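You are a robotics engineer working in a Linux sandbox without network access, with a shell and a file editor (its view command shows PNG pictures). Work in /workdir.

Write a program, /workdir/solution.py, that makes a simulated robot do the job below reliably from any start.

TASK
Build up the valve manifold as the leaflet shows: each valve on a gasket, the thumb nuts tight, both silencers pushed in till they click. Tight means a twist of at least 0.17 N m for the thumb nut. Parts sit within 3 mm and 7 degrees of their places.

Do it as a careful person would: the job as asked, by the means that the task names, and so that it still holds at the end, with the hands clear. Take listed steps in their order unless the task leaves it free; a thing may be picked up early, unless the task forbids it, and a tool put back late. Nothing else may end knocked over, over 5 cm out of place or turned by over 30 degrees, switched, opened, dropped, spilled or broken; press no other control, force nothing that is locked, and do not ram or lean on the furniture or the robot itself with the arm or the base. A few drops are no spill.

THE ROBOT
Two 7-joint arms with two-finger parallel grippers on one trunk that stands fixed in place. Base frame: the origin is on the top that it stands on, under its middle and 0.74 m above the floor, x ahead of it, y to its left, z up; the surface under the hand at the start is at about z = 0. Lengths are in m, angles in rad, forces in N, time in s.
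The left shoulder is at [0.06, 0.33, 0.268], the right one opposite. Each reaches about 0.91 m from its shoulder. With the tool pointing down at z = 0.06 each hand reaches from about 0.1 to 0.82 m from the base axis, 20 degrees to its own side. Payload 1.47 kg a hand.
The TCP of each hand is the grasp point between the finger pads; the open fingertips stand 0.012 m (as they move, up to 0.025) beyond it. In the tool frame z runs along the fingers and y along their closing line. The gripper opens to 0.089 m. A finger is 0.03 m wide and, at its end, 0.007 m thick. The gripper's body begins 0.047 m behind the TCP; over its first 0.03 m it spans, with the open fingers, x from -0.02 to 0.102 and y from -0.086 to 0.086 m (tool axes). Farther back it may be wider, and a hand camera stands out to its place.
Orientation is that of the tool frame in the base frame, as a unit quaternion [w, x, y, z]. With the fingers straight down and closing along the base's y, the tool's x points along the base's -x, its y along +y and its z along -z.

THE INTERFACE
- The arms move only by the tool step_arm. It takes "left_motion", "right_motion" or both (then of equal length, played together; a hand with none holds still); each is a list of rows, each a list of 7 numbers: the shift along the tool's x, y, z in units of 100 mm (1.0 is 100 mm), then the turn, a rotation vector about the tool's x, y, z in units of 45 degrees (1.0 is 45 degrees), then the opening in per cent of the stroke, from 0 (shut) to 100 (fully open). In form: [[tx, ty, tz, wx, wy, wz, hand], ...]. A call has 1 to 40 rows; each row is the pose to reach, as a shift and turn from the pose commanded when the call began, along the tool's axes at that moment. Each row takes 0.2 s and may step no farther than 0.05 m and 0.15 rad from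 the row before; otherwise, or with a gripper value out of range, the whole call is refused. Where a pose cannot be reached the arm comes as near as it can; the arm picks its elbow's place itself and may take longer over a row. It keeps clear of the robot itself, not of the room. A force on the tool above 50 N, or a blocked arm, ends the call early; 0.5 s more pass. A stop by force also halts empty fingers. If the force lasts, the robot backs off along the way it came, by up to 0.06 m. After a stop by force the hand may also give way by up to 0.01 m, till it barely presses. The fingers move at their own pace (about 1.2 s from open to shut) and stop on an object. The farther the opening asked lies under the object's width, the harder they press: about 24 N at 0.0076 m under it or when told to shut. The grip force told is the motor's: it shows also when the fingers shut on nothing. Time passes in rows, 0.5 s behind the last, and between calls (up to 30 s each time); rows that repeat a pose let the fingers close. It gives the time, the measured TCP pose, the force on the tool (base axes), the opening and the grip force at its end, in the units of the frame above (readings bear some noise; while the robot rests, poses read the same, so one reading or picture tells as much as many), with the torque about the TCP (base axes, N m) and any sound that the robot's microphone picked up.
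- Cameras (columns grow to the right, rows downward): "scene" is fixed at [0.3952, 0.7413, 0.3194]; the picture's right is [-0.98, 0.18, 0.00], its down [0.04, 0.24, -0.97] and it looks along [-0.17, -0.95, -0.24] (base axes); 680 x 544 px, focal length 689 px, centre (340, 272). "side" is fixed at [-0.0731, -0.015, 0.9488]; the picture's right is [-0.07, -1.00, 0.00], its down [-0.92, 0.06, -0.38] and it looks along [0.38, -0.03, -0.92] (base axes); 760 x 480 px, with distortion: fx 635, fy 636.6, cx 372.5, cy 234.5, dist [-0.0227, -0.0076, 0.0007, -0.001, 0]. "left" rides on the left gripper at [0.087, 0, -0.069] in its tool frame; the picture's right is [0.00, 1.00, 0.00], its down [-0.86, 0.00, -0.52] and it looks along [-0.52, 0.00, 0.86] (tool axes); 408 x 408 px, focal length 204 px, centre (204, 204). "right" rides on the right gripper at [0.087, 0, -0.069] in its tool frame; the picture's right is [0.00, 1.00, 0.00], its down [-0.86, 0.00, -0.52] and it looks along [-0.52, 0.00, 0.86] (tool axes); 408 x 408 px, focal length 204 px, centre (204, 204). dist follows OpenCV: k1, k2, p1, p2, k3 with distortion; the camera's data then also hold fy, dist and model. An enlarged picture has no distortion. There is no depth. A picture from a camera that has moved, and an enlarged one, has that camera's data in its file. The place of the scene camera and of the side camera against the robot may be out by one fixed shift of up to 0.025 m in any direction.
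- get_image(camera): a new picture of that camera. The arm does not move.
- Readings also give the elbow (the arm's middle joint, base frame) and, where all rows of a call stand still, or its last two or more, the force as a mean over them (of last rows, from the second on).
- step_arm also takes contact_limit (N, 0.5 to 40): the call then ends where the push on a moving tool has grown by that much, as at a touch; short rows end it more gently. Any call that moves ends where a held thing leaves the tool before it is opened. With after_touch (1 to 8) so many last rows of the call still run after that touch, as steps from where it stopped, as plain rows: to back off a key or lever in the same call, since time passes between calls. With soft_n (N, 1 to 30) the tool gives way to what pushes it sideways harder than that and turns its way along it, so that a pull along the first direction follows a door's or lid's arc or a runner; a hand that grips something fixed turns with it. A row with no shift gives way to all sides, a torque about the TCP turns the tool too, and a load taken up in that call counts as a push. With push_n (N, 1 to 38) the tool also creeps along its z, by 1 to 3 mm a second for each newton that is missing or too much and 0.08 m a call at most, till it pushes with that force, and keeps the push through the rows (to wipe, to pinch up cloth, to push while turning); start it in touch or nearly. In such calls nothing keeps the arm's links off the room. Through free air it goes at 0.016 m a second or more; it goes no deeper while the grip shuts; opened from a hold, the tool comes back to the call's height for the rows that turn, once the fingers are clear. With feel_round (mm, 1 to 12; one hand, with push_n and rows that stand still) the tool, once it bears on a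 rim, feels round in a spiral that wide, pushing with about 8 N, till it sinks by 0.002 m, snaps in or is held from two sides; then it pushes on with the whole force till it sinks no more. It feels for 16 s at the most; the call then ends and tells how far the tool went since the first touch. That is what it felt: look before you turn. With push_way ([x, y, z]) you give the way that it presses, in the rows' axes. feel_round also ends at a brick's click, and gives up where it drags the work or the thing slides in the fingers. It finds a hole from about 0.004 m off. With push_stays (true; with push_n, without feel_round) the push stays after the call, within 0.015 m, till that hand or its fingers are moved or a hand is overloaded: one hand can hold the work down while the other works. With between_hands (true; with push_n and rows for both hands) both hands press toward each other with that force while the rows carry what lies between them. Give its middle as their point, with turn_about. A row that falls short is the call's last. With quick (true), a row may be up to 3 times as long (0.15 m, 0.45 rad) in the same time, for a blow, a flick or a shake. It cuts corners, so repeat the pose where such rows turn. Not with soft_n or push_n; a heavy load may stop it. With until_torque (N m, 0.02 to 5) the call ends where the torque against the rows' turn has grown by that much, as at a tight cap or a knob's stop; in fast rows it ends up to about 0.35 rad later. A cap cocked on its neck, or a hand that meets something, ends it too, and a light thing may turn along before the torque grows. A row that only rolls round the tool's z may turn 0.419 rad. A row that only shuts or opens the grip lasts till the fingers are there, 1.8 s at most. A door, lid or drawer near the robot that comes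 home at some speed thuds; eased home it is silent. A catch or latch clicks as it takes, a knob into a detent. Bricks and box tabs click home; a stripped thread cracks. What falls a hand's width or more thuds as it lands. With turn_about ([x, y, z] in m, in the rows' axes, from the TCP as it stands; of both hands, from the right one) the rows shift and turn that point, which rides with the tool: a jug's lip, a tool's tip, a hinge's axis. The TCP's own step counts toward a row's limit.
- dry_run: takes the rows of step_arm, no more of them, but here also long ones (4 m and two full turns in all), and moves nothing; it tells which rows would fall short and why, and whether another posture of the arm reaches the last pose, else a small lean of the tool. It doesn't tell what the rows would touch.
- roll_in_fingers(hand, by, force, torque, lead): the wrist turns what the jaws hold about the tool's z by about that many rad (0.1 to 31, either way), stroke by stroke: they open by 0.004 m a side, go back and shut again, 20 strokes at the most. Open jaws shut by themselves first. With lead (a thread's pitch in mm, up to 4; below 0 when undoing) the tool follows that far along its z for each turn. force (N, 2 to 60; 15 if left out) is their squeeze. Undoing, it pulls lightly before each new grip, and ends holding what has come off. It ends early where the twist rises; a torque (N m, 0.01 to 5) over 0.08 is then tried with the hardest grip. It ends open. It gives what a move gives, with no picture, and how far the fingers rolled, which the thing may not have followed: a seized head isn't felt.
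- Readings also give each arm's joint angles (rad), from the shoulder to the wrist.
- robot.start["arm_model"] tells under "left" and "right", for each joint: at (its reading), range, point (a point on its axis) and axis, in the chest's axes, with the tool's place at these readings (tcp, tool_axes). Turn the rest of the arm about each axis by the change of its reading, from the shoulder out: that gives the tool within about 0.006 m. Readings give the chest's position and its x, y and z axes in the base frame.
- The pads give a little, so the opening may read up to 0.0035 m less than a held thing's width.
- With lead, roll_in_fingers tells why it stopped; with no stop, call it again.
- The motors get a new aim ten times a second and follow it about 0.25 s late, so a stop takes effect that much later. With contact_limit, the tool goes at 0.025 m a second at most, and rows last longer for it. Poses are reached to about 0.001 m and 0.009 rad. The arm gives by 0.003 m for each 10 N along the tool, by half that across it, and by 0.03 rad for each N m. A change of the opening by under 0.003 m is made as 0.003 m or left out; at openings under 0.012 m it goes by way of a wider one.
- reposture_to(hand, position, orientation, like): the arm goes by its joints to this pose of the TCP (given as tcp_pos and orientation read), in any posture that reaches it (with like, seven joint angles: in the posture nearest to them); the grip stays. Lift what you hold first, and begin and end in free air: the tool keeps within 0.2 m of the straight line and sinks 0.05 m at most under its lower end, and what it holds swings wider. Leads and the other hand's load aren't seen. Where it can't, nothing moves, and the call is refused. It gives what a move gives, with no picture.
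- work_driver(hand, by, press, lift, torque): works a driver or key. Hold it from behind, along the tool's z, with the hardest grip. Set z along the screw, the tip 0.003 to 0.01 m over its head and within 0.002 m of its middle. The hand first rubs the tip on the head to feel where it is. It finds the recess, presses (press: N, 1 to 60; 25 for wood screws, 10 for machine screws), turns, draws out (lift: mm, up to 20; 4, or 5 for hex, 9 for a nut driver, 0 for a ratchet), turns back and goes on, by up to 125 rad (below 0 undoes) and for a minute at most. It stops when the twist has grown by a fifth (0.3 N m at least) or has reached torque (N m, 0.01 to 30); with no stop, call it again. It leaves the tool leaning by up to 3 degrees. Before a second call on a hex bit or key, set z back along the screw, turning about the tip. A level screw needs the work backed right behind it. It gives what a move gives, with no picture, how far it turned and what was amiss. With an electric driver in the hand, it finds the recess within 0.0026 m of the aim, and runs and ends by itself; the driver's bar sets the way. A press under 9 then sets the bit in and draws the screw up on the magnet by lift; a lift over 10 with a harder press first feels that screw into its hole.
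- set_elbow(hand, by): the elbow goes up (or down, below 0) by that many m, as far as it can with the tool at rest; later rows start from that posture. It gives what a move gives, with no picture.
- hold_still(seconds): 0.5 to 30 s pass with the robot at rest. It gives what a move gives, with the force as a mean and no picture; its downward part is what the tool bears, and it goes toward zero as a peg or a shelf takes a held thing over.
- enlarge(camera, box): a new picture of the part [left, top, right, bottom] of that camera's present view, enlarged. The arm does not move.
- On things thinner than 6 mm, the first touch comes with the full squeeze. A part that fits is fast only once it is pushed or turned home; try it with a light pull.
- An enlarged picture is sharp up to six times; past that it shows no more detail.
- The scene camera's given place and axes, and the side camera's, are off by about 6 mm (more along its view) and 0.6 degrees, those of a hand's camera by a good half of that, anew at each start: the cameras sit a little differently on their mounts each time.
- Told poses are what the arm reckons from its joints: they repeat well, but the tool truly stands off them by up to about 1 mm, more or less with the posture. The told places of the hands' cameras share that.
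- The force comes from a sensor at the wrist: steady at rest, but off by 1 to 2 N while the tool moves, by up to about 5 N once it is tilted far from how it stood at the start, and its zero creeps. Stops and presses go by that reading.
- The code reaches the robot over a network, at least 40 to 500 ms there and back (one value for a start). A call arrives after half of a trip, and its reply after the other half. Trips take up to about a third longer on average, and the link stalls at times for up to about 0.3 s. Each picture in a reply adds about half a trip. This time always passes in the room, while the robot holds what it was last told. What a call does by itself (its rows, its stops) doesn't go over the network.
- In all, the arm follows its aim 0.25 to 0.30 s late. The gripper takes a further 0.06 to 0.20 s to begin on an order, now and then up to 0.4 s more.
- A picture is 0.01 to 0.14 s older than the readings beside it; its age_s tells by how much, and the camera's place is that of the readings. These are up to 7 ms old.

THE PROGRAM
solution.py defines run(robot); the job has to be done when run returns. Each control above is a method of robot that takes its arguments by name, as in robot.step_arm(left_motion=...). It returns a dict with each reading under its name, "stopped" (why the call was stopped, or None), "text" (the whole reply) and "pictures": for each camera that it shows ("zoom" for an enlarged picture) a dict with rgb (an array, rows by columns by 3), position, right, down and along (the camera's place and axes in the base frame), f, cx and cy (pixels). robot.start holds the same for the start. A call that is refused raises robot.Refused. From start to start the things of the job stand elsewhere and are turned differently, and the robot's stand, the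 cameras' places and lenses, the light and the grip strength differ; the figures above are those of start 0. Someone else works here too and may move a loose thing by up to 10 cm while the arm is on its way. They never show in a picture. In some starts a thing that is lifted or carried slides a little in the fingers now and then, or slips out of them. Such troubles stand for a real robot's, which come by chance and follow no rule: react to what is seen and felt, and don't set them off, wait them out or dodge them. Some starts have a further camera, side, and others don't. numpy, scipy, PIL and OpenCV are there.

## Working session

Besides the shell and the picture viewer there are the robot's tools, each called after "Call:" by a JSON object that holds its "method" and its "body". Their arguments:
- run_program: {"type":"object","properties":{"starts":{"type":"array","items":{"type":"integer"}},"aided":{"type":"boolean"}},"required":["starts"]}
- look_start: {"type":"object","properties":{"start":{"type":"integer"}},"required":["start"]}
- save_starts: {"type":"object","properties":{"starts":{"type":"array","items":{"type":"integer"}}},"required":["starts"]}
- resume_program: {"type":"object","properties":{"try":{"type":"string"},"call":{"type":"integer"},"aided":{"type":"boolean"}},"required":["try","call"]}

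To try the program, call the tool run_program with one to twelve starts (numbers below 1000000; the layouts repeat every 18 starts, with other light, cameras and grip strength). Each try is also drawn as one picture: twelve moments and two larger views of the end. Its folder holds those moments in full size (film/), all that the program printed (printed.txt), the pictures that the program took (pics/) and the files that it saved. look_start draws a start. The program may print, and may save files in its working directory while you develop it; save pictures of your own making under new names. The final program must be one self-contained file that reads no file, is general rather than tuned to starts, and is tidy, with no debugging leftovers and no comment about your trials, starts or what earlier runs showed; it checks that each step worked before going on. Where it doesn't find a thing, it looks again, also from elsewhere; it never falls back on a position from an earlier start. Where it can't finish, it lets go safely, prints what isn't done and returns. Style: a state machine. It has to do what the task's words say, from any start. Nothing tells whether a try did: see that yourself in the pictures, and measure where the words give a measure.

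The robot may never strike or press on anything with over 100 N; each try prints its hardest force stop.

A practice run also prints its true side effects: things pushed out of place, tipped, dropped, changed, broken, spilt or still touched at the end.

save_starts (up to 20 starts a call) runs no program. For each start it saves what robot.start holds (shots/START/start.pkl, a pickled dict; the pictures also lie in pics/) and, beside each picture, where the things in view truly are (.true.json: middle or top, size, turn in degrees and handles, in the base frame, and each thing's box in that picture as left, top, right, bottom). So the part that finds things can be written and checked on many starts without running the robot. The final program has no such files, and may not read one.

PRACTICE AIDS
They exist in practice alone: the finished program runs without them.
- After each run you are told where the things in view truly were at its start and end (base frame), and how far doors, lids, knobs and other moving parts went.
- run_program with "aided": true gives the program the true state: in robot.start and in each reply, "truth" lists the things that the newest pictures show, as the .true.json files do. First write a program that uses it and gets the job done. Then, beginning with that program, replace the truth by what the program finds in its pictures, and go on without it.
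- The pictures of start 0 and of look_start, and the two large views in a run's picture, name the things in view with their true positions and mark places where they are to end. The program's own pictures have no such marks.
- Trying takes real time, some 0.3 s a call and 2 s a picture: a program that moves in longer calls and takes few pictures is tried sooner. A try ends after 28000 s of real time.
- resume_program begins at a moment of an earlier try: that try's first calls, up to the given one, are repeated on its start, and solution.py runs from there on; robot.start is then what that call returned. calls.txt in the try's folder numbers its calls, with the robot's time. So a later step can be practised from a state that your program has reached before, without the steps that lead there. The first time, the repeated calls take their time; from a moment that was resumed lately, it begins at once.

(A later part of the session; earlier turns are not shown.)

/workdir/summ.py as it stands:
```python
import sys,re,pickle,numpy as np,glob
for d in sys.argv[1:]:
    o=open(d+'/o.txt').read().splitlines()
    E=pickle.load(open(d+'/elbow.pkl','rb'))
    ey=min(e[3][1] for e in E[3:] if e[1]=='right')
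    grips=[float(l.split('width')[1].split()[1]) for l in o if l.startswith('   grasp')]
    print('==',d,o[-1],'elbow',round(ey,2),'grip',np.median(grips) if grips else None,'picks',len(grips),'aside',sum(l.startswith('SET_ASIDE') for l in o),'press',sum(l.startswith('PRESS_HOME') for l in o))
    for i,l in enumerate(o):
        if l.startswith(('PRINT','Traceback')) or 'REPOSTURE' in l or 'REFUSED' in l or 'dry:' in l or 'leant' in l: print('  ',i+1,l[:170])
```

Call:
{"method": "run_program", "body": {"starts": [37,38,39,44], "aided": true}}

```text
start 37: the program ran to its end; ended at 1274 s after 925 calls; force stops 0; side effects: none; picture: runs/027_start37/film.png
truly, at the start (base frame, m): valve gasket middle [0.266, 0.178, 0.019], turned -90.0 degrees; solenoid valve middle [0.366, 0.07, 0.019], turned -90.0 degrees; valve gasket middle [0.267, 0.124, 0.019], turned -90.0 degrees; solenoid valve middle [0.365, 0.178, 0.019], turned -90.0 degrees; valve gasket middle [0.267, 0.07, 0.019], turned -90.0 degrees; solenoid valve middle [0.366, 0.124, 0.019], turned -90.0 degrees; thumb nut middle [0.264, -0.347, 0.013], turned 93.0 degrees; thumb nut middle [0.277, -0.392, 0.013], turned 51.0 degrees; thumb nut middle [0.269, -0.455, 0.013], turned 93.0 degrees; silencer middle [0.319, -0.351, 0.013], turned -148.0 degrees; silencer middle [0.338, -0.428, 0.033], turned 93.0 degrees; blue t-shirt middle [0.302, -0.669, 0.04], its own corners (two of the hem, then the upper outer ends) [[0.347, -0.728, 0.006], [0.299, -0.692, 0.005], [0.309, -0.57, 0.005], [0.385, -0.708, 0.005]], the middle of its top edge [0.295, -0.644, 0.061], 17% lying open; shirt basket middle [0.3, -0.665, 0.025], turned -90.0 degrees; valve manifold middle [0.303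, -0.14, 0.038], turned -90.0 degrees; leaflet middle [0.538, -0.14, 0.133], turned -90.0 degrees; grey valve tray middle [0.322, 0.124, 0.009], turned -90.0 degrees
truly, at the end (base frame, m): valve gasket middle [0.303, -0.14, 0.035], turned -89.0 degrees; solenoid valve middle [0.314, -0.09, 0.05], turned -93.0 degrees; valve gasket middle [0.306, -0.111, 0.036], turned 97.0 degrees; solenoid valve middle [0.314, -0.14, 0.051], turned -88.0 degrees; valve gasket middle [0.303, -0.19, 0.034], turned 90.0 degrees; solenoid valve middle [0.314, -0.19, 0.05], turned -90.0 degrees; thumb nut middle [0.303, -0.19, 0.072], turned 118.0 degrees; thumb nut middle [0.303, -0.14, 0.074], turned 79.0 degrees; thumb nut middle [0.303, -0.09, 0.072], turned -161.0 degrees; silencer middle [0.303, -0.244, 0.044], turned -34.0 degrees; silencer middle [0.303, -0.036, 0.044], turned 165.0 degrees; orange t-shirt middle [0.302, 0.391, 0.04], its own corners (two of the hem, then the upper outer ends) [[0.346, 0.332, 0.006], [0.298, 0.368, 0.005], [0.308, 0.49, 0.005], [0.385, 0.352, 0.005]], the middle of its top edge [0.295, 0.416, 0.061], 17% lying open; shirt basket middle [0.3, 0.395, 0.025], turned -90.0 degrees; yellow parts tray middle [0.302, -0.4, 0.011], turned -87.0 degrees; blue t-shirt middle [0.302, -0.669, 0.04], its own corners (two of the hem, then the upper outer ends) [[0.347, -0.728, 0.006], [0.299, -0.692, 0.005], [0.309, -0.57, 0.005], [0.385, -0.708, 0.005]], the middle of its top edge [0.295, -0.644, 0.061], 17% lying open; shirt basket middle [0.3, -0.665, 0.025], turned -90.0 degrees
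PICK: the fingers didn't close on the gasket
CARRY: the left hand was stopped: stopped (left hand): the held thing left the tool; the commanded pose is now the measured one
PICK: the fingers didn't close on the silencer
The manifold is built.

start 38: the program ran to its end; ended at 1108 s after 785 calls; force stops 0; side effects: none; picture: runs/027_start38/film.png
truly, at the start (base frame, m): valve gasket middle [0.268, 0.376, 0.019], turned -90.0 degrees; solenoid valve middle [0.367, 0.268, 0.019], turned -90.0 degrees; valve gasket middle [0.268, 0.322, 0.019], turned -90.0 degrees; solenoid valve middle [0.367, 0.376, 0.019], turned -90.0 degrees; valve gasket middle [0.268, 0.268, 0.019], turned -90.0 degrees; solenoid valve middle [0.367, 0.322, 0.019], turned -90.0 degrees; thumb nut middle [0.278, -0.146, 0.013], turned 162.0 degrees; thumb nut middle [0.254, -0.195, 0.013], turned 161.0 degrees; thumb nut middle [0.33, -0.257, 0.013], turned -64.0 degrees; silencer middle [0.354, -0.159, 0.013], turned -96.0 degrees; silencer middle [0.327, -0.208, 0.013], turned 15.0 degrees; leaflet middle [0.538, 0.06, 0.133], turned -90.0 degrees; valve manifold middle [0.303, 0.06, 0.038], turned -90.0 degrees; yellow parts tray middle [0.303, -0.202, 0.011], turned -90.0 degrees; grey valve tray middle [0.323, 0.322, 0.009], turned -90.0 degrees
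truly, at the end (base frame, m): valve gasket middle [0.303, 0.06, 0.034], turned -90.0 degrees; solenoid valve middle [0.315, 0.111, 0.05], turned -90.0 degrees; valve gasket middle [0.303, 0.01, 0.034], turned -90.0 degrees; solenoid valve middle [0.314, 0.06, 0.05], turned -90.0 degrees; valve gasket middle [0.303, 0.11, 0.035], turned -90.0 degrees; solenoid valve middle [0.314, 0.01, 0.05], turned -90.0 degrees; thumb nut middle [0.303, 0.11, 0.072], turned 160.0 degrees; thumb nut middle [0.303, 0.01, 0.072], turned 157.0 degrees; thumb nut middle [0.303, 0.06, 0.072], turned -85.0 degrees; silencer middle [0.303, 0.164, 0.044], turned -17.0 degrees; silencer middle [0.303, -0.044, 0.044], turned -52.0 degrees; blue t-shirt middle [0.302, -0.469, 0.04], its own corners (two of the hem, then the upper outer ends) [[0.346, -0.528, 0.006], [0.298, -0.492, 0.005], [0.309, -0.37, 0.005], [0.385, -0.508, 0.005]], the middle of its top edge [0.295, -0.444, 0.061], 17% lying open; shirt basket middle [0.3, -0.465, 0.025], turned -90.0 degrees; orange t-shirt middle [0.302, 0.591, 0.04], its own corners (two of the hem, then the upper outer ends) [[0.346, 0.532, 0.006], [0.298, 0.568, 0.005], [0.309, 0.69, 0.005], [0.385, 0.552, 0.005]], the middle of its top edge [0.295, 0.616, 0.061], 17% lying open; grey valve tray middle [0.323, 0.322, 0.009], turned -90.0 degrees; shirt basket middle [0.3, 0.595, 0.025], turned -90.0 degrees
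PICK: the fingers didn't close on the thumb nut
The manifold is built.

start 39: the program ran to its end; ended at 1232 s after 796 calls; force stops 0; side effects: none; picture: runs/027_start39/film.png
truly, at the start (base frame, m): valve gasket middle [0.201, 0.313, 0.019], turned -85.0 degrees; solenoid valve middle [0.309, 0.213, 0.019], turned -85.0 degrees; valve gasket middle [0.206, 0.259, 0.019], turned -85.0 degrees; solenoid valve middle [0.3, 0.321, 0.019], turned -85.0 degrees; valve gasket middle [0.21, 0.205, 0.019], turned -85.0 degrees; solenoid valve middle [0.304, 0.267, 0.019], turned -85.0 degrees; thumb nut middle [0.247, -0.201, 0.013], turned -31.0 degrees; thumb nut middle [0.219, -0.247, 0.013], turned 89.0 degrees; thumb nut middle [0.231, -0.294, 0.013], turned 116.0 degrees; silencer middle [0.263, -0.242, 0.013], turned 105.0 degrees; silencer middle [0.3, -0.262, 0.013], turned 116.0 degrees; leaflet middle [0.488, 0.01, 0.133], turned -90.0 degrees; yellow parts tray middle [0.254, -0.248, 0.011], turned -91.0 degrees; grey valve tray middle [0.26, 0.263, 0.009], turned -85.0 degrees; valve manifold middle [0.253, 0.01, 0.038], turned -90.0 degrees; folded blue t-shirt middle [0.503, -0.483, 0.031], turned -89.0 degrees
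truly, at the end (base frame, m): valve gasket middle [0.253, -0.04, 0.034], turned -90.0 degrees; solenoid valve middle [0.263, 0.06, 0.05], turned -89.0 degrees; valve gasket middle [0.254, 0.009, 0.034], turned -90.0 degrees; solenoid valve middle [0.264, 0.01, 0.05], turned -90.0 degrees; valve gasket middle [0.253, 0.06, 0.034], turned -90.0 degrees; solenoid valve middle [0.265, -0.04, 0.05], turned -90.0 degrees; thumb nut middle [0.253, 0.01, 0.072], turned 51.0 degrees; thumb nut middle [0.253, 0.06, 0.072], turned 106.0 degrees; thumb nut middle [0.253, -0.04, 0.072], turned 141.0 degrees; silencer middle [0.253, 0.114, 0.044], turned 70.0 degrees; silencer middle [0.253, -0.094, 0.044], turned -62.0 degrees; blue t-shirt middle [0.252, -0.519, 0.04], its own corners (two of the hem, then the upper outer ends) [[0.297, -0.578, 0.006], [0.248, -0.542, 0.005], [0.259, -0.42, 0.005], [0.335, -0.558, 0.005]], the middle of its top edge [0.245, -0.494, 0.061], 17% lying open; orange t-shirt middle [0.251, 0.541, 0.04], its own corners (two of the hem, then the upper outer ends) [[0.296, 0.482, 0.006], [0.248, 0.518, 0.005], [0.258, 0.64, 0.005], [0.335, 0.502, 0.005]], the middle of its top edge [0.245, 0.566, 0.061], 17% lying open; shirt basket middle [0.25, -0.515, 0.025], turned -90.0 degrees; shirt basket middle [0.25, 0.545, 0.025], turned -90.0 degrees; folded blue t-shirt middle [0.503, -0.483, 0.031], turned -89.0 degrees
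The manifold is built.

start 44: the program ran to its end; ended at 1413 s after 736 calls; force stops 0; side effects: none; picture: runs/027_start44/film.png
truly, at the start (base frame, m): valve gasket middle [0.204, 0.271, 0.019], turned -88.0 degrees; solenoid valve middle [0.306, 0.166, 0.019], turned -88.0 degrees; valve gasket middle [0.206, 0.217, 0.019], turned -88.0 degrees; solenoid valve middle [0.303, 0.274, 0.019], turned -88.0 degrees; valve gasket middle [0.208, 0.163, 0.019], turned -88.0 degrees; solenoid valve middle [0.305, 0.22, 0.019], turned -88.0 degrees; thumb nut middle [0.218, -0.259, 0.013], turned 95.0 degrees; thumb nut middle [0.223, -0.313, 0.013], turned 95.0 degrees; thumb nut middle [0.287, -0.313, 0.013], turned -76.0 degrees; silencer middle [0.29, -0.276, 0.033], turned 95.0 degrees; silencer middle [0.272, -0.366, 0.013], turned -122.0 degrees; leaflet middle [0.489, -0.059, 0.133], turned -90.0 degrees; valve manifold middle [0.253, -0.04, 0.038], turned -90.0 degrees; folded blue t-shirt middle [0.503, -0.533, 0.031], turned -89.0 degrees; folded blue t-shirt middle [0.511, -0.528, 0.01], turned -91.0 degrees; grey valve tray middle [0.261, 0.219, 0.009], turned -88.0 degrees
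truly, at the end (base frame, m): valve gasket middle [0.253, -0.09, 0.034], turned -90.0 degrees; solenoid valve middle [0.263, 0.009, 0.05], turned -90.0 degrees; valve gasket middle [0.253, -0.04, 0.034], turned -89.0 degrees; solenoid valve middle [0.264, -0.04, 0.05], turned -89.0 degrees; valve gasket middle [0.253, 0.01, 0.034], turned -90.0 degrees; solenoid valve middle [0.264, -0.091, 0.05], turned -90.0 degrees; thumb nut middle [0.253, -0.09, 0.072], turned -29.0 degrees; thumb nut middle [0.253, -0.04, 0.072], turned 162.0 degrees; thumb nut middle [0.253, 0.01, 0.072], turned -143.0 degrees; silencer middle [0.253, 0.064, 0.044], turned 161.0 degrees; silencer middle [0.253, -0.144, 0.044], turned 12.0 degrees; orange t-shirt middle [0.252, 0.491, 0.04], its own corners (two of the hem, then the upper outer ends) [[0.296, 0.432, 0.006], [0.248, 0.468, 0.005], [0.259, 0.59, 0.005], [0.335, 0.452, 0.005]], the middle of its top edge [0.245, 0.516, 0.061], 17% lying open; blue t-shirt middle [0.252, -0.569, 0.04], its own corners (two of the hem, then the upper outer ends) [[0.296, -0.628, 0.006], [0.248, -0.592, 0.005], [0.259, -0.47, 0.005], [0.335, -0.608, 0.005]], the middle of its top edge [0.245, -0.544, 0.061], 17% lying open; shirt basket middle [0.25, 0.495, 0.025], turned -90.0 degrees; shirt basket middle [0.25, -0.565, 0.025], turned -90.0 degrees; yellow parts tray middle [0.258, -0.31, 0.011], turned -85.0 degrees
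The manifold is built.
```

```bash
cd /workdir && python summ.py runs/027_* ; sed -n 1,75p runs/027_start37/o.txt | cut -c1-250
```

```text
== runs/027_start37 END 1273.7 999.9330353736877 elbow -0.42 grip 27.8 picks 16 aside 4 press 2
   29 PRINT PICK: the fingers didn't close on the gasket
   116    #314 REPOSTURE [ 1.13  0.45  0.    1.75  0.01  0.95 -2.01] [1.096, 0.435, 0.037, 1.766, -0.017, 0.937, -1.944] [0.3044, -0.1854, 0.1261] stopped (left hand): the held 
   117 PRINT CARRY: the left hand was stopped: stopped (left hand): the held thing left the tool; the commanded pose is now the measured one
   354 PRINT PICK: the fingers didn't close on the silencer
   386 PRINT The manifold is built.
== runs/027_start38 END 1108.1 928.9180057048798 elbow -0.39 grip 27.95 picks 12 aside 1 press 2
   207 PRINT PICK: the fingers didn't close on the thumb nut
   262    REFUSED reposture_to it found no way there; nothing moved
   263    REFUSED reposture_to it found no way there; nothing moved
   315 PRINT The manifold is built.
== runs/027_start39 END 1231.6 1079.4643120765686 elbow -0.44 grip 28.0 picks 13 aside 2 press 2
   293    REFUSED reposture_to it found no way there; nothing moved
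   307    REFUSED reposture_to it found no way there; nothing moved
   327 PRINT The manifold is built.
== runs/027_start44 END 1413.1 1180.22815823555 elbow -0.45 grip 27.8 picks 11 aside 0 press 2
   216    REFUSED reposture_to it found no way there; nothing moved
   299 PRINT The manifold is built.
GET_READY #0 0s cpu 0 
CALIBRATE #8 10s cpu 0 
   left [ 1.98 -4.35  1.55  0.58  0.23  0.1 ] [ 303.5  -140.18   34.28   -0.04   -0.     -0.06]
   right [ 5.89 -4.22 -0.03  0.01 -0.39  0.15] [ 303.25 -139.86   33.33   -0.06    0.06   -0.13]
READ_LEAFLET #102 89s cpu 2 
NEXT_STEP #107 93s cpu 2 gasket on station 1
FIND #107 93s cpu 2 gasket on station 1
   stock v19 strewn=False 1.6s [('yel', [355, 178, 19], 0.94), ('gas', [267, 123, 21], 0.92), ('gas', [268, 69, 21], 0.88), ('blu', [355, 70, 21], 0.88), ('gre', [354, 124, 21], 0.83), ('gas', [267, 178, 18], 0.82)] ['grey']
   truth ('valve gasket', [0.267, 0.07, 0.019], -90.0, 0)
   fit inspect v20 share 0.90 moved [ 0.08 -0.17 -0.97 -0.17 -0.2   0.07] at [267.62  69.1   18.44] up [-0.  0.  1.]
PICK #117 106s cpu 4 gasket on station 1
   #124 116s {'contact_limit': 5} 20 | None | [267.5  69.   40.1] F [-0.3, 0.0, 0.1] T [-0.02, -0.04, -0.01] w 0.036 0.1 q7 0.902
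   #126 120s {'contact_limit': 12} 6 | None | [267.2  68.8  70.7] F [-0.1, 0.0, -0.2] T [-0.02, -0.02, -0.01] w 0.0261 27.6 q7 0.894
   grasp [267.62  69.09  19.94] (0, 0, 1.5) depth 4.5 yaw -180 roll 0 tilt 0 gap 0.005 width 0.0261 27.6 held [  0.12   0.    21.66 180.    -0.     0.06]
CARRY #126 120s cpu 4 gasket on station 1
   truth ('valve gasket', [0.267, 0.069, 0.049], -90.0, 1)
   fit follow_load v21 share 1.00 moved [-0.13  0.13 -0.79 -0.48 -0.29 -0.18] at [267.19  69.02  48.25] up [ 0. -0.  1.]
   yaw -180 tilt 0 [ 0.84 -0.15  0.06  2.72  0.01  0.57  0.89]
SET_ASIDE #127 120s cpu 4 gasket on station 1
   #132 128s {'contact_limit': 5} 10 | row 10: TOUCH | [303.7 -47.5  58.7] F [-0.4, 0.0, 0.8] T [-0.05, -0.07, 0.0] w 0.0261 28.0 q7 2.763
   yaw -80 tilt 0 [ 0.84  0.13  0.16  2.29 -0.02  0.72  2.76]
FIND #134 130s cpu 4 gasket on station 1
   stock v22 strewn=True 2.5s [('blu', [356, 71, 19], 0.75), ('gas', [304, -48, 35], 1.0)] ['grey']
   truth ('valve gasket', [0.303, -0.048, 0.035], 10.0, 0)
   fit inspect v23 share 0.97 moved [-0.42  0.07  0.71 -1.82  0.44 -0.02] at [303.74 -48.63  33.99] up [-0.    0.01  1.  ]
PICK #144 149s cpu 7 gasket on station 1
   #151 164s {'contact_limit': 5} 21 | row 21: TOUCH | [304.1 -48.1  57.9] F [-0.5, -0.1, 1.0] T [0.01, -0.05, 0.0] w 0.036 0.0 q7 -0.387
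   #153 167s {} 1 | row 1: the held thing left the tool | [304.8 -48.3  60.7] F [0.0, 0.1, 1.1] T [0.02, 0.0, 0.0] w 0.0 22.5 q7 -0.398
PRINT PICK: the fingers didn't close on the gasket
RECOVER #153 167s cpu 7 gasket on station 1
CHECK #156 170s cpu 7 gasket on station 1
   fit check v25 share 0.00 moved [ 0.01  0.01  0.54  0.    0.02 -0.3 ] at [303.56 -90.16  34.79] up [-0. -0.  1.]
FIND #162 175s cpu 8 gasket on station 1
   stock v26 strewn=False 1.8s [('yel', [354, 178, 20], 0.93), ('gas', [267, 123, 21], 0.92), ('blu', [355, 70, 21], 0.89), ('gre', [354, 124, 21], 0.83), ('gas', [267, 178, 18], 0.82)] ['grey']
   truth ('valve gasket', [0.267, 0.124, 0.019], -90.0, 0)
   fit inspect v27 share 0.85 moved [ 0.42 -0.08 -0.69  0.35 -0.44 -0.19] at [267.67 123.2   18.72] up [ 0. -0.  1.]
PICK #172 187s cpu 10 gasket on station 1
   #179 198s {'contact_limit': 5} 21 | None | [268.1 123.5  40.3] F [-0.3, -0.3, 0.1] T [0.02, -0.06, 0.02] w 0.0365 0.0 q7 0.773
   #181 201s {'contact_limit': 12} 6 | None | [268.3 123.5  70.3] F [-0.4, 0.2, -0.3] T [-0.05, -0.07, 0.03] w 0.0261 28.4 q7 0.77
   grasp [267.66 123.2   20.22] (0, 0, 1.5) depth 4.5 yaw -180 roll 0 tilt 0 gap 0.005 width 0.0261 28.4 held [  -0.44   -0.     21.48 -180.      0.      0.19]
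CARRY #181 201s cpu 10 gasket on station 1
   truth ('valve gasket', [0.267, 0.123, 0.049], -90.0, 1)
   fit follow_load v28 share 0.99 moved [-0.06 -0.27 -0.69 -0.33 -0.28 -0.03] at [267.76 123.18  48.13] up [ 0.01 -0.01  1.  ]
   yaw -180 tilt 0 [ 0.74 -0.29  0.04  2.86  0.02  0.57  0.77]
SET_ASIDE #182 201s cpu 10 gasket on station 1
   #187 210s {'contact_limit': 5} 10 | row 10: TOUCH | [303.5 -47.8  61.1] F [-0.2, 0.1, 0.8] T [0.01, -0.03, 0.02] w 0.0261 27.8 q7 2.724
   yaw -80 tilt 0 [0.99 0.12 0.01 2.3  0.01 0.72 2.73]
FIND #189 212s cpu 10 gasket on station 1
   stock v29 strewn=True 2.2s [('blu', [356, 71, 19], 0.75), ('gas', [304, -50, 37], 0.89)] ['grey']
   truth ('valve gasket', [0.304, -0.049, 0.038], 10.0, 0) ('valve gasket', [0.301, -0.05, 0.035], 11.0, 0)
   fit inspect v30 share 0.89 moved [ 0.07 -0.04  1.04 -0.05  3.68 -0.48] at [304.18 -49.78  36.94] up [-0.01  0.    1.  ]
PICK #199 231s cpu 13 gasket on station 1
   #206 242s {'contact_limit': 5} 20 | None | [303.9 -49.7  58.6] F [-0.3, 0.2, 0.0] T [-0.05, -0.05, 0.04] w 0.0365 0.0 q7 2.733
   #208 245s {'contact_limit': 12} 6 | None | [304.  -49.6  88.7] F [-0.5, -0.2, -0.4] T [0.0, -0.09, 0.02] w 0.0261 27.8 q7 2.733
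   grasp [304.18 -49.77  38.44] (0, 0, 1.5) depth 4.5 yaw -81 roll 0 tilt 0 gap 0.005 width 0.0261 27.8 held [  -0.05    0.     22.56 -180.     -0.     -0.6 ]
CARRY #208 245s cpu 13 gasket on station 1
   truth ('valve gasket', [0.304, -0.049, 0.067], 9.0, 1)
   fit follow_load v31 share 0.93 moved [ 0.02 -0.27  1.06  0.15 -0.21 -0.28] at [304.14 -49.59  67.2 ] up [-0.    0.01  1.  ]
   yaw -81 tilt 0 [0.98 0.15 0.02 2.29 0.   0.7  2.73]
SET_ASIDE #209 245s cpu 13 gasket on station 1
   #214 251s {'contact_limit': 5} 10 | row 10: TOUCH | [303.3 -48.4  60.7] F [-0.5, -0.1, 0.6] T [-0.03, -0.08, 0.02] w 0.0261 28.0 q7 2.773
   yaw -80 tilt 0 [ 0.98  0.12  0.02  2.29 -0.02  0.73  2.77]
FIND #216 253s cpu 13 gasket on station 1
   stock v32 strewn=True 2.1s [('blu', [357, 71, 18], 0.76), ('gas', [304, -49, 39], 0.83)] ['grey']
   truth ('valve gasket', [0.303, -0.048, 0.038], 11.0, 0) ('valve gasket', [0.303, -0.05, 0.035], 10.0, 0)
   fit inspect v33 share 0.88 moved [-0.1   0.21  1.06 -3.65  4.43 -0.71] at [303.83 -48.83  38.67] up [-0.02 -0.    1.  ]
PICK #226 267s cpu 16 gasket on station 1
   #233 278s {'contact_limit': 5} 21 | None | [303.8 -48.3  64.7] F [-0.5, -0.2, 0.6] T [0.03, -0.05, 0.06] w 0.0365 0.0 q7 -1.267
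   #235 282s {'contact_limit': 12} 6 | None | [303.3 -48.   94. ] F [-0.2, -0.3, 0.2] T [0.01, -0.04, 0.04] w 0.0261 28.0 q7 -1.075
   grasp [303.82 -48.8   40.17] (0, 0, 1.5) depth 4.5 yaw 100 roll 0 tilt 24 gap 0.005 width 0.0261 28.0 held [-10.19   0.    24.18   0.   157.06  -0.  ]
CARRY #235 282s cpu 16 gasket on station 1
   truth ('valve gasket', [0.304, -0.048, 0.067], 11.0, 0)
   fit follow_load v34 share 0.76 moved [ 0.51 -0.62 -1.96  0.05 -1.38  0.2 ] at [304.02 -47.86  65.8 ] up [ 0.01 -0.    1.  ]
   yaw 0 tilt 24 [ 0.86  0.38  0.05  1.88  0.34  1.17 -2.42]
LOWER #240 286s cpu 16 gasket on station 1
```

```bash
cd /workdir && wc -l src/*.py && cat src/a_core.py
```

```text
  558 src/a_core.py
   79 src/b_manifold.py
  377 src/c_parts.py
  177 src/d_room.py
  468 src/e_job.py
 1659 total
"""Builds the valve manifold: gaskets, valves, thumb nuts, silencers.

Each hand calibrates its camera on the port pattern of the manifold. Parts are
found by colour and shape, measured by fitting edge models to enlarged
pictures (where they lie, in the fingers and in place), and seated by feel.
"""
import heapq
import itertools
from dataclasses import dataclass, field
from enum import Enum, auto
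from functools import cached_property
from typing import Callable

import cv2
import numpy as np
from scipy.optimize import least_squares
from scipy.spatial.transform import Rotation

MM = 1e-3
DEG = np.pi / 180


class Trouble(Exception):
    """A step did not work out."""


class OutOfReach(Trouble):
    """The arm reaches none of the poses that would do."""


# ------------------------------------------------------------------ poses (4 x 4)

def pose(rotation=np.eye(3), position=(0, 0, 0)):
    T = np.eye(4)
    T[:3, :3], T[:3, 3] = rotation, position
    return T


def shift(x=0.0, y=0.0, z=0.0):
    return pose(position=(x, y, z))


def turn(x=0.0, y=0.0, z=0.0):
    return pose(Rotation.from_rotvec([x, y, z]).as_matrix())


def nudge(v):
    """The pose of a shift v[:3] and a rotation vector v[3:]."""
    return pose(Rotation.from_rotvec(v[3:6]).as_matrix(), v[:3])


def as_vector(T):
    return np.r_[T[:3, 3], Rotation.from_matrix(T[:3, :3]).as_rotvec()]


def inv(T):
    return pose(T[:3, :3].T, -T[:3, :3].T @ T[:3, 3])


def place(T, points):
    return np.asarray(points, float) @ T[:3, :3].T + T[:3, 3]


def wrap(angle):
    return (angle + np.pi) % (2 * np.pi) - np.pi


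def unit(v):
    return v / (np.linalg.norm(v, axis=-1, keepdims=True) + 1e-12)


def flat(x, y, z, yaw=0.0):
    return shift(x, y, z) @ turn(z=yaw)


def alike(A, B):
    way = as_vector(inv(A) @ B)
    return np.linalg.norm(way[:3]) < 8 * MM and np.linalg.norm(way[3:]) < 0.4


def raised(T, by):
    return shift(z=by) @ T


DOWN = turn(y=np.pi)


def tool_pose(position, yaw=0.0, tilt=0.0):
    """Fingers down, looking along yaw; a tilt above 0 brings the camera over the fingers."""
    return flat(*position, yaw) @ DOWN @ turn(y=tilt)


# ------------------------------------------------------------------ the gripper

STROKE = 0.0889
FINGER_HALF_WIDTH = 15 * MM
LENS_F, LENS_SIZE = 204.3, 408
ELBOW_ROOM = 0.45  # farther out to its side, an elbow may meet the wall
PARKING, HUB = (0.32, 0.44, 0.28), (0.33, 0.12, 0.2)  # y toward the hand's own side
LENS_MOUNT = pose(np.array([[0, -0.855, -0.5186], [1, 0, 0], [0, -0.5186, 0.855]]), (0.087, 0, -0.07))


def tool_yaw(T):
    return np.arctan2(-T[0, 1], T[1, 1])


def tool_tilt(T):
    return np.arctan2(T[2, 0], -T[2, 2])


def looking_at(point, distance, yaw, tilt):
    """The tool pose whose camera looks straight at the point."""
    T = tool_pose((0, 0, 0), yaw, tilt)
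    return shift(*(point - place(T @ LENS_MOUNT, (0, 0, distance)))) @ T


def fingertip(opening):
    """How far the fingertips stand beyond the TCP; they swing on 55 mm links."""
    return np.sqrt(0.055 ** 2 - (0.0355 - (STROKE - opening) / 2) ** 2) - 0.030


def finger_boxes(opening):
    """The fingers as boxes: (low corner, high corner) in the tool frame."""
    inner, tip, half, boxes = opening / 2, fingertip(opening), FINGER_HALF_WIDTH, []
    for side in (-1, 1):
        for thick, low, high in ((0.008, tip - 0.008, tip), (0.012, tip - 0.04, tip - 0.008), (0.04, -0.05, tip - 0.04)):
            y = sorted((side * inner, side * (inner + thick)))
            boxes.append(((-half, y[0], low), (half, y[1], high)))
    return boxes


def body_boxes(opening):
    """The gripper's body, its camera and the wrist."""
    half = max(opening / 2 + 0.042, 0.06)
    return [((-0.02, -half, -0.2), (0.045, half, -0.047)), ((0, -0.04, -0.15), (0.105, 0.04, -0.047)),
            ((-0.06, -0.06, -0.32), (0.06, 0.06, -0.1))]


def lowest(tool, boxes):
    return place(tool, [corner for box in boxes for corner in itertools.product(*zip(*box))])[:, 2].min()


def gap_to(points, boxes):
    """How near the points come to the boxes; below 0 for a point within one."""
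    low, high = np.transpose(boxes, (1, 0, 2))
    points = points[np.all((points > low.min(0) - 0.01) & (points < high.max(0) + 0.01), 1), None]
    beyond = np.maximum(low - points, points - high)
    return (np.linalg.norm(np.maximum(beyond, 0), axis=2) + np.minimum(beyond.max(2), 0)).min(initial=1)


def clearance(tool, opening, obstacles, floor=0.0):
    """How near the hand comes to the table and the obstacles (points). The fingers may touch what is no higher than floor."""
    local, body = place(inv(tool), obstacles), body_boxes(opening)
    return min(gap_to(local[obstacles[:, 2] > floor + 1.5 * MM], finger_boxes(opening)),
               gap_to(local, body) - 4 * MM, lowest(tool, body) - 4 * MM)


# ------------------------------------------------------------------ the arm

class Arm:
    """The joints of one arm. Along straight lines its elbow wanders, so long moves go to a posture worked out here."""

    def __init__(self, model, chest, side):
        self.chest, self.side, self.zero = chest, side, np.array(model["at"])
        self.points, self.axes = np.array(model["point"]), unit(np.array(model["axis"]))
        self.low, self.high = np.array(model["range"]).T
        self.tool = pose(np.array(model["tool_axes"]).T, model["tcp"])

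    def forward(self, joints):
        """The tool's pose, and a point and the axis of each joint."""
        T, points, axes = self.chest, [], []
        turns = Rotation.from_rotvec(self.axes * (joints - self.zero)[:, None]).as_matrix()
        for point, axis, rotation in zip(self.points, self.axes, turns):
            points.append(place(T, point))
            axes.append(T[:3, :3] @ axis)
            T = T @ pose(rotation, point - rotation @ point)
        return T @ self.tool, np.array(points), np.array(axes)

    def solve(self, target, joints):
        """From these joints on, those that reach the pose with the third one kept as it is; or None."""
        ease = np.array([1, 1, 0, 1, 1, 1, 3])
        for _ in range(30):
            T, points, axes = self.forward(joints)
            error = np.r_[target[:3, 3] - T[:3, 3], 0.25 * as_vector(target @ inv(T))[3:]]
            if np.linalg.norm(error) < 0.5 * MM:
                return joints
            slopes = np.c_[np.cross(axes, T[:3, 3] - points), 0.25 * axes] * ease[:, None]
            joints = joints + ease * (slopes @ np.linalg.solve(slopes.T @ slopes + (1e-5 + 0.5 * error @ error) * np.eye(6), error))
        return None

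    def elbow_out(self, joints):
        return self.side * self.forward(joints)[1][3, 1]

    def strain(self, joints):
        """The cost of how near this posture is to the limits of the arm and how far its elbow leans."""
        if joints is None:
            return np.inf
        shoulder, elbow, wrist = self.forward(joints)[1][[1, 3, 5]]
        aside = abs(unit(np.cross(wrist - shoulder, (0, 0, 1))) @ (elbow - shoulder))
        margins = np.r_[np.minimum(joints - self.low, self.high - joints), joints[1] + 1.3, joints[3] - 0.4, 3.11 - joints[3],
                        3 * (ELBOW_ROOM - self.side * elbow[1]), 3 * (0.22 - aside)]
        if margins.min() < 0.03:
            return np.inf
        return 30 * np.sum(np.maximum(0.25 - margins, 0) ** 2) + aside / 0.1 + abs(joints[6]) / 6

    def posture(self, first, then):
        """The easiest posture in the first pose from which the arm can go straight on to the other, as (strain, joints)."""
        x, y, _ = first[:3, 3] - place(self.chest, self.points[0])
        best = np.inf, None
        for swivel in (0, 0.5, -0.5, 1, -1, 1.5, -1.5):
            if abs(swivel) >= best[0]:
                break
            joints = self.solve(first, np.array([-self.side * np.arctan2(y, x) - swivel, -0.2, swivel, 2.3, 0, 1.2, 0]))
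            if joints is not None:
                joints[6] = wrap(joints[6])
                strain = abs(swivel) / 2 + max(self.strain(joints), self.strain(self.solve(then, joints)))
                best = min(best, (strain, joints), key=lambda pair: pair[0])
        return best


# ------------------------------------------------------------------ pictures

def behind(points, eye, low, high, margin):
    """Which points a block, grown by margin, hides from the eye."""
    rays = points - eye + 1e-12
    a, b = (np.subtract(low, margin) - eye) / rays, (np.add(high, margin) - eye) / rays
    enter, leave = np.minimum(a, b).max(-1), np.maximum(a, b).min(-1)
    return (enter < leave) & (enter < 1) & (leave > 0)


class View:
    """One picture of a hand camera, with the corrected place of that camera."""

    def __init__(self, picture, correction, tool, opening):
        self.rgb = picture["rgb"].astype(np.float32)
        self.f, self.centre = picture["f"], np.array([picture["cx"], picture["cy"]])
        axes = Rotation.from_matrix(np.stack([picture["right"], picture["down"], picture["along"]], 1))
        self.told = pose(axes.as_matrix(), picture["position"])
        self.camera = self.told @ correction
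        self.tool = tool
        self.screens = [(tool, box) for box in finger_boxes(opening) + body_boxes(STROKE)[:1]]

    @property
    def eye(self):
        return self.camera[:3, 3]

    def depth(self, points):
        return (np.asarray(points) - self.eye) @ self.camera[:3, 2]

    def project(self, points):
        local = place(inv(self.camera), points)
        return self.centre + self.f * local[..., :2] / np.maximum(local[..., 2:], 1e-3)

    def on_level(self, pixels, z):
        """Where the rays of these pixels meet the level z."""
        xy = (np.asarray(pixels, float) - self.centre) / self.f
        rays = np.concatenate([xy, np.ones_like(xy[..., :1])], -1) @ self.camera[:3, :3].T
        return self.eye + rays * (z - self.eye[2]) / np.minimum(rays[..., 2:], -0.05)

    def sees(self, points, margin=0.5 * MM):
        """Which points are in the picture and not behind the gripper or another screen."""
        points = np.asarray(points, float)
        pixels = self.project(points)
        seen = np.all((pixels > 2) & (pixels < np.array(self.rgb.shape[1::-1]) - 2), -1) & (self.depth(points) > 0.01)
        for frame, box in self.screens:
            seen &= ~behind(place(inv(frame), points), place(inv(frame), self.eye), *box, margin)
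        return seen

    def at(self, pixels, image=None):
        """The values of the picture, or of an image of its size, at these pixels."""
        image = self.rgb if image is None else image
        grid = (np.asarray(pixels) - 0.5).astype(np.float32)
        rows = grid.reshape(-1, grid.shape[-2], 2)
        values = cv2.remap(image, rows[..., 0], rows[..., 1], cv2.INTER_LINEAR, borderMode=cv2.BORDER_REPLICATE)
        return values.reshape(grid.shape[:-1] + image.shape[2:])


class Hand:
    """One arm with its gripper and camera. Moves are given as poses in the base frame."""

    def __init__(self, robot, name, readings, room):
        self.robot, self.name, self.readings, self.room = robot, name, readings, room
        self.side = 1 if name == "left" else -1
        chest = pose(np.transpose(readings["chest axes"]), readings["chest position"])
        self.arm = Arm(readings["arm_model"][name], chest, self.side)
        self.out_of_reach = []        # poses that the arm turned out not to reach
        self.correction = np.eye(4)   # of the camera's told place
        self.manifold = None          # as this hand's camera and joints measure it
        self.load = None              # the part in the fingers, with its pose in the tool frame
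        self.opening = self.width
        self.aim, self.samples = self.tcp, 1

    def reading(self, what):
        return self.readings[f"{self.name}_{what}"]

    @property
    def tcp(self):
        w, x, y, z = self.reading("orientation")
        return pose(Rotation.from_quat([x, y, z, w]).as_matrix(), self.reading("tcp_pos"))

    @property
    def width(self):
        return self.reading("grip_width")

    @property
    def joints(self):
        return np.array(self.reading("joint angles"))

    def call(self, control, **arguments):
        try:
            reply = getattr(self.robot, control)(**arguments)
        except self.robot.Refused as refusal:
            raise Trouble(f"{control} was refused: {refusal}") from None
        self.readings.update({key: value for key, value in reply.items() if key != "pictures"})
        return reply

    def resync(self):
        """After a call that moves the commanded pose by itself, it is taken from the readings."""
        self.aim, self.samples = self.tcp, 1

    def rows_to(self, targets, step, spin):
        """Rows along straight lines through the targets, as poses."""
        poses, last = [], self.aim
        for target in targets:
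            way = as_vector(inv(last) @ target)
            count = int(max(np.linalg.norm(way[:3]) / step, np.linalg.norm(way[3:]) / spin) + 0.999)
            poses += [last @ nudge(way * (i + 1) / count) for i in range(count)]
            last = target
        return poses or [last]

    def row(self, target):
        way = as_vector(inv(self.aim) @ target)
        return [*(way[:3] * 10), *(way[3:] / (np.pi / 4)), float(np.clip(100 * self.opening / STROKE, 0, 100))]

    def play(self, poses, **options):
        """Plays the poses as rows. Gives the reply of the last call made."""
        for first in range(0, len(poses), 40):
            part = poses[first:first + 40]
            reply = self.call("step_arm", **{f"{self.name}_motion": [self.row(T) for T in part]}, **options)
            if reply["stopped"] or "push_n" in options or "soft_n" in options:
                self.resync()
                break
            self.aim = part[-1]
        return reply

    def go(self, *targets, step=0.04, spin=0.14, settle=2):
        """Moves through free air."""
        poses = self.rows_to(targets, step, spin)
        reply = self.play(poses + poses[-1:] * settle)
        if reply["stopped"]:
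            raise Trouble(f"the {self.name} hand was stopped: {reply['stopped']}")
        error = as_vector(inv(self.aim) @ self.tcp)
        if np.linalg.norm(error[:3]) > 6 * MM or np.linalg.norm(error[3:]) > 3 * DEG:
            self.resync()
            raise Trouble(f"the {self.name} hand fell short of its pose")
        if settle:  # The joints stop in small steps around the commanded pose, so the readings' mean tells it.
            self.samples = min(self.samples + 1, 6)
            self.aim = self.aim @ nudge(error / self.samples)

    def headroom(self, T):
        """How far above all parts the hand and its load are in this pose."""
        load = place(T, self.load.points)[:, 2].min() if self.load else 1
        return min(lowest(T, finger_boxes(self.opening) + body_boxes(self.opening)), load) - self.room.clear_height

    def lifted(self, T, more=0.0):
        return raised(T, max(0.0, more - self.headroom(T)))

    def strain(self, target):
        """The cost of travelling to the target; endless if the arm doesn't reach it."""
        if any(alike(target, T) for T in self.out_of_reach):
            return np.inf
        return self.arm.posture(self.lifted(target), target)[0]

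    def swings_clear(self, start, end):
        """Whether the way through the joints from one posture to the other keeps hand and elbow off the room."""
        for joints in np.linspace(start, end, 15)[1:-1]:
            T = self.arm.forward(joints)[0]
            if (self.headroom(T) < -10 * MM or clearance(T, self.opening, self.room.fixed) < 0
                    or self.arm.elbow_out(joints) > max(ELBOW_ROOM + 0.02, self.arm.elbow_out(start))):
                return False
        return True

    def swing_over(self, target):
        """Goes up, and through the joints to above the target. Tells whether it found a way."""
        for more in np.arange(0, 0.2, 0.025):
            start, end = self.lifted(self.aim, more), self.lifted(target, more)
            first, last = self.arm.solve(start, self.joints), self.arm.posture(end, target)[1]
            if first is not None and last is not None and self.swings_clear(first, last):
                break
        else:
            return False
        self.go(start, settle=0)
        qx, qy, qz, qw = Rotation.from_matrix(end[:3, :3]).as_quat()
        try:
            reply = self.call("reposture_to", hand=self.name, position=list(end[:3, 3]), orientation=[qw, qx, qy, qz], like=list(last))
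        except Trouble:
            return False
        self.resync()
        if reply["stopped"]:
            raise Trouble(f"the {self.name} hand was stopped: {reply['stopped']}")
        return True

    def travel(self, target, above=0.0, settle=2):
        """Goes across all parts and comes down to above the target. Tells whether the arm reaches the target."""
        hub = tool_pose(np.multiply(HUB, (1, self.side, 1)), self.side * np.pi)
        if self.strain(target) < np.inf and (self.swing_over(target) or self.swing_over(hub) and self.swing_over(target)):
            if "fall short" not in self.call("dry_run", **{f"{self.name}_motion": [self.row(target)]})["text"]:
                self.go(raised(target, above), settle=settle)
                return True
        self.out_of_reach.append(target)
        return False

    def reach(self, options, above=0.0, settle=2):
        """Travels to the cheapest of the options, which are (costs, target, ...), and gives it without its costs.

        The costs may be lazy: they are worked out one by one, as long as their option may be the cheapest.
        """
        queue = [(0.0, number, itertools.chain(costs, map(self.strain, option[:1])), option) for number, (costs, *option) in enumerate(options)]
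        while queue and queue[0][0] < np.inf:
            total, number, costs, option = heapq.heappop(queue)
            cost = next(costs, None)
            if cost is not None:
                heapq.heappush(queue, (total + cost, number, costs, option))
            elif self.travel(option[0], above, settle):
                return option
        raise OutOfReach(f"the {self.name} arm reaches none of the poses that would do")

    def park(self):
        self.out_of_reach.clear()
        self.reach([([], tool_pose(np.multiply(PARKING, (1, self.side, 1)), self.side * yaw * DEG)) for yaw in (90, 45, 135)], settle=0)

    def feel(self, target, force, step=2 * MM):
        """Moves toward the target until the push has grown by force. Tells whether it touched."""
        return bool(self.play(self.rows_to([target], step, 0.05), contact_limit=force)["stopped"])

    def grip(self, opening):
        self.opening = opening
        self.play([self.aim])

    def look(self, point=None, radius=None):
        """A picture of the hand's camera, enlarged to a ball around the point if one is given."""
        if point is None:
            picture = self.call("get_image", camera=self.name)["pictures"][self.name]
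        else:
            x, y, z = place(inv(self.tcp @ LENS_MOUNT @ self.correction), point)
            z = max(z, 0.02)
            half = int(np.clip(LENS_F * radius * np.hypot(z, np.hypot(x, y)) / z ** 2, LENS_SIZE / 12, LENS_SIZE / 2))
            u, v = (int(np.clip(LENS_SIZE / 2 + LENS_F * c / z, half, LENS_SIZE - half)) for c in (x, y))
            picture = self.call("enlarge", camera=self.name, box=[u - half, v - half, u + half, v + half])["pictures"]["zoom"]
        return View(picture, self.correction, self.tcp, self.width)


# ------------------------------------------------------------------ edge models

def edges(points, along, across, sign):
    """Edge samples as rows: point, direction of the edge, way to its dark side, 1 if that side is known."""
    points = np.asarray(points, float)
    return np.c_[points, np.broadcast_to(along, points.shape), np.broadcast_to(across, points.shape), np.full(len(points), sign)]


def ring(x, y, z, radius, dark=None, count=16, arc=(0, 2 * np.pi)):
    """A level circle, in mm; dark is "in", "out" or None."""
    a = arc[0] + (np.arange(count) + 0.5) / count * (arc[1] - arc[0])
    out = np.c_[np.cos(a), np.sin(a), np.zeros(count)]
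    return edges((np.array([x, y, z]) + radius * out) * MM, np.cross([0, 0, 1], out), -out if dark == "in" else out, dark is not None)


def line(start, end, dark=(0, 0, 0), spacing=2.5):
    """A straight edge, in mm; dark is the way to its dark side."""
    start, end = np.array(start, float), np.array(end, float)
    count = max(2, int(np.linalg.norm(end - start) / spacing))
    points = start + (end - start) * ((np.arange(count) + 0.5) / count)[:, None]
    return edges(points * MM, unit(end - start), dark, any(dark))


def frame(x0, x1, y, z, dark=1):
    """A level rectangle, in mm, dark outside (1), inside (-1) or either (0)."""
    return np.vstack([line((x0, -y, z), (x1, -y, z), (0, -dark, 0)), line((x0, y, z), (x1, y, z), (0, dark, 0)),
                      line((x0, -y, z), (x0, y, z), (-dark, 0, 0)), line((x1, -y, z), (x1, y, z), (dark, 0, 0))])


def edge_normals(view, samples, T):
    """The samples' pixels, the directions of their edges in the picture and the ways to their dark sides."""
    points = place(T, samples[:, :3])
    pixels = view.project(points)
    along = unit(view.project(points + 1e-4 * samples[:, 3:6] @ T[:3, :3].T) - pixels)
    across = view.project(points + 1e-4 * samples[:, 6:9] @ T[:3, :3].T) - pixels
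    normals = along[:, ::-1] * [1, -1]
    return pixels, along, normals * np.where(np.sum(normals * across, 1) < 0, -1, 1)[:, None]


def find_edges(view, channel, samples, T, reach):
    """Seeks each visible sample's edge across its image. Gives samples, normals, pixels found and contrasts."""
    samples = samples[view.sees(place(T, samples[:, :3]))]
    if not len(samples):
        return samples, np.zeros((0, 2)), np.zeros((0, 2)), np.zeros(0)
    pixels, along, normals = edge_normals(view, samples, T)
    span = max(reach * view.f / view.depth(T[:3, 3]), 2.5)
    offsets = np.linspace(-span, span, 25)
    gap = max(1.0, span / 12)
    smooth = cv2.GaussianBlur(view.rgb, (0, 0), 0.8 * gap)
    probes = pixels[:, None] + offsets[:, None] * normals[:, None]
    drop = sum(view.at(probes - gap * normals[:, None] + k * along[:, None], smooth)
               - view.at(probes + gap * normals[:, None] + k * along[:, None], smooth) for k in (-1.5, 0, 1.5)) / 3
    strength = np.where(samples[:, 9:] > 0, drop @ channel, np.linalg.norm(drop, axis=2) / np.sqrt(3))
    peak = (strength[:, 1:-1] >= strength[:, :-2]) & (strength[:, 1:-1] > strength[:, 2:])
    best = 1 + np.argmax(np.where(peak, strength[:, 1:-1], 0) * (1 - 0.6 * (offsets[1:-1] / span) ** 2), 1)
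    rows = np.arange(len(best))
    before, top, after = (strength[rows, best + k] for k in (-1, 0, 1))
    fine = np.clip(0.5 * (before - after) / np.minimum(before - 2 * top + after, -1e-6), -0.5, 0.5)
    found = pixels + (offsets[best] + fine * (offsets[1] - offsets[0]))[:, None] * normals
    return samples, normals, found, np.where(peak[rows, best - 1], top, 0)


@dataclass
class Fit:
    pose: np.ndarray
    share: float = 0.0  # of the model's visible edge samples that were found
    count: int = 1      # of these samples

    @property
    def merit(self):
        """Of two poses that fit alike, the better one explains more of the picture."""
        return self.count * (self.share - 0.5)


def fit_edges(views, model, channel, guess, slack, reaches=(3, 2, 1, 0.6), faint=3.0):
    """Moves the guessed pose until the model's edges lie on those in the views.

    model gives the edge samples for an eye in the part's frame. slack is how far the guess may be
    out, along (mm) and about (degrees) the part's axes.
    """
    slack = np.array(slack) * np.repeat([MM, DEG], 3) + 1e-7
    v = np.zeros(6)

    def misses(v, matches):
        T = guess @ nudge(v)
        return np.concatenate([np.sum((view.project(place(T, s[:, :3])) - found) * normals, 1)
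                               * view.depth(place(T, s[:, :3])) / view.f for view, (s, normals, found, _) in matches])

    for reach in reaches:
        T = guess @ nudge(v)
        matches = [(view, find_edges(view, channel, model(place(inv(T), view.eye)), T, reach * MM)) for view in views]
        contrast = np.concatenate([match[3] for _, match in matches])
        if np.sum(contrast > faint) < 10:
            return Fit(T)
        trust = np.clip(contrast / faint - 0.7, 0, 1)
        for width in np.array([0.6, 0.3, 0.2, 0.2]) * reach * MM:
            miss = misses(v, matches)
            slopes = np.stack([(misses(v + 1e-5 * e, matches) - miss) / 1e-5 for e in np.eye(6)], 1)
            weights = trust / (1 + (miss / width) ** 2) ** 2 / (2 * width) ** 2
            v = v - np.linalg.solve(slopes.T @ (weights[:, None] * slopes) + np.diag(slack ** -2),
                                    slopes.T @ (weights * miss) + v / slack ** 2)
    pixel = np.concatenate([view.depth(place(T, match[0][:, :3])) / view.f for view, match in matches])
    return Fit(guess @ nudge(v), np.mean((contrast > faint) & (np.abs(misses(v, matches)) < 0.3 * MM + 0.5 * pixel)), len(contrast))


GREY = np.full(3, 1 / 3)
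```

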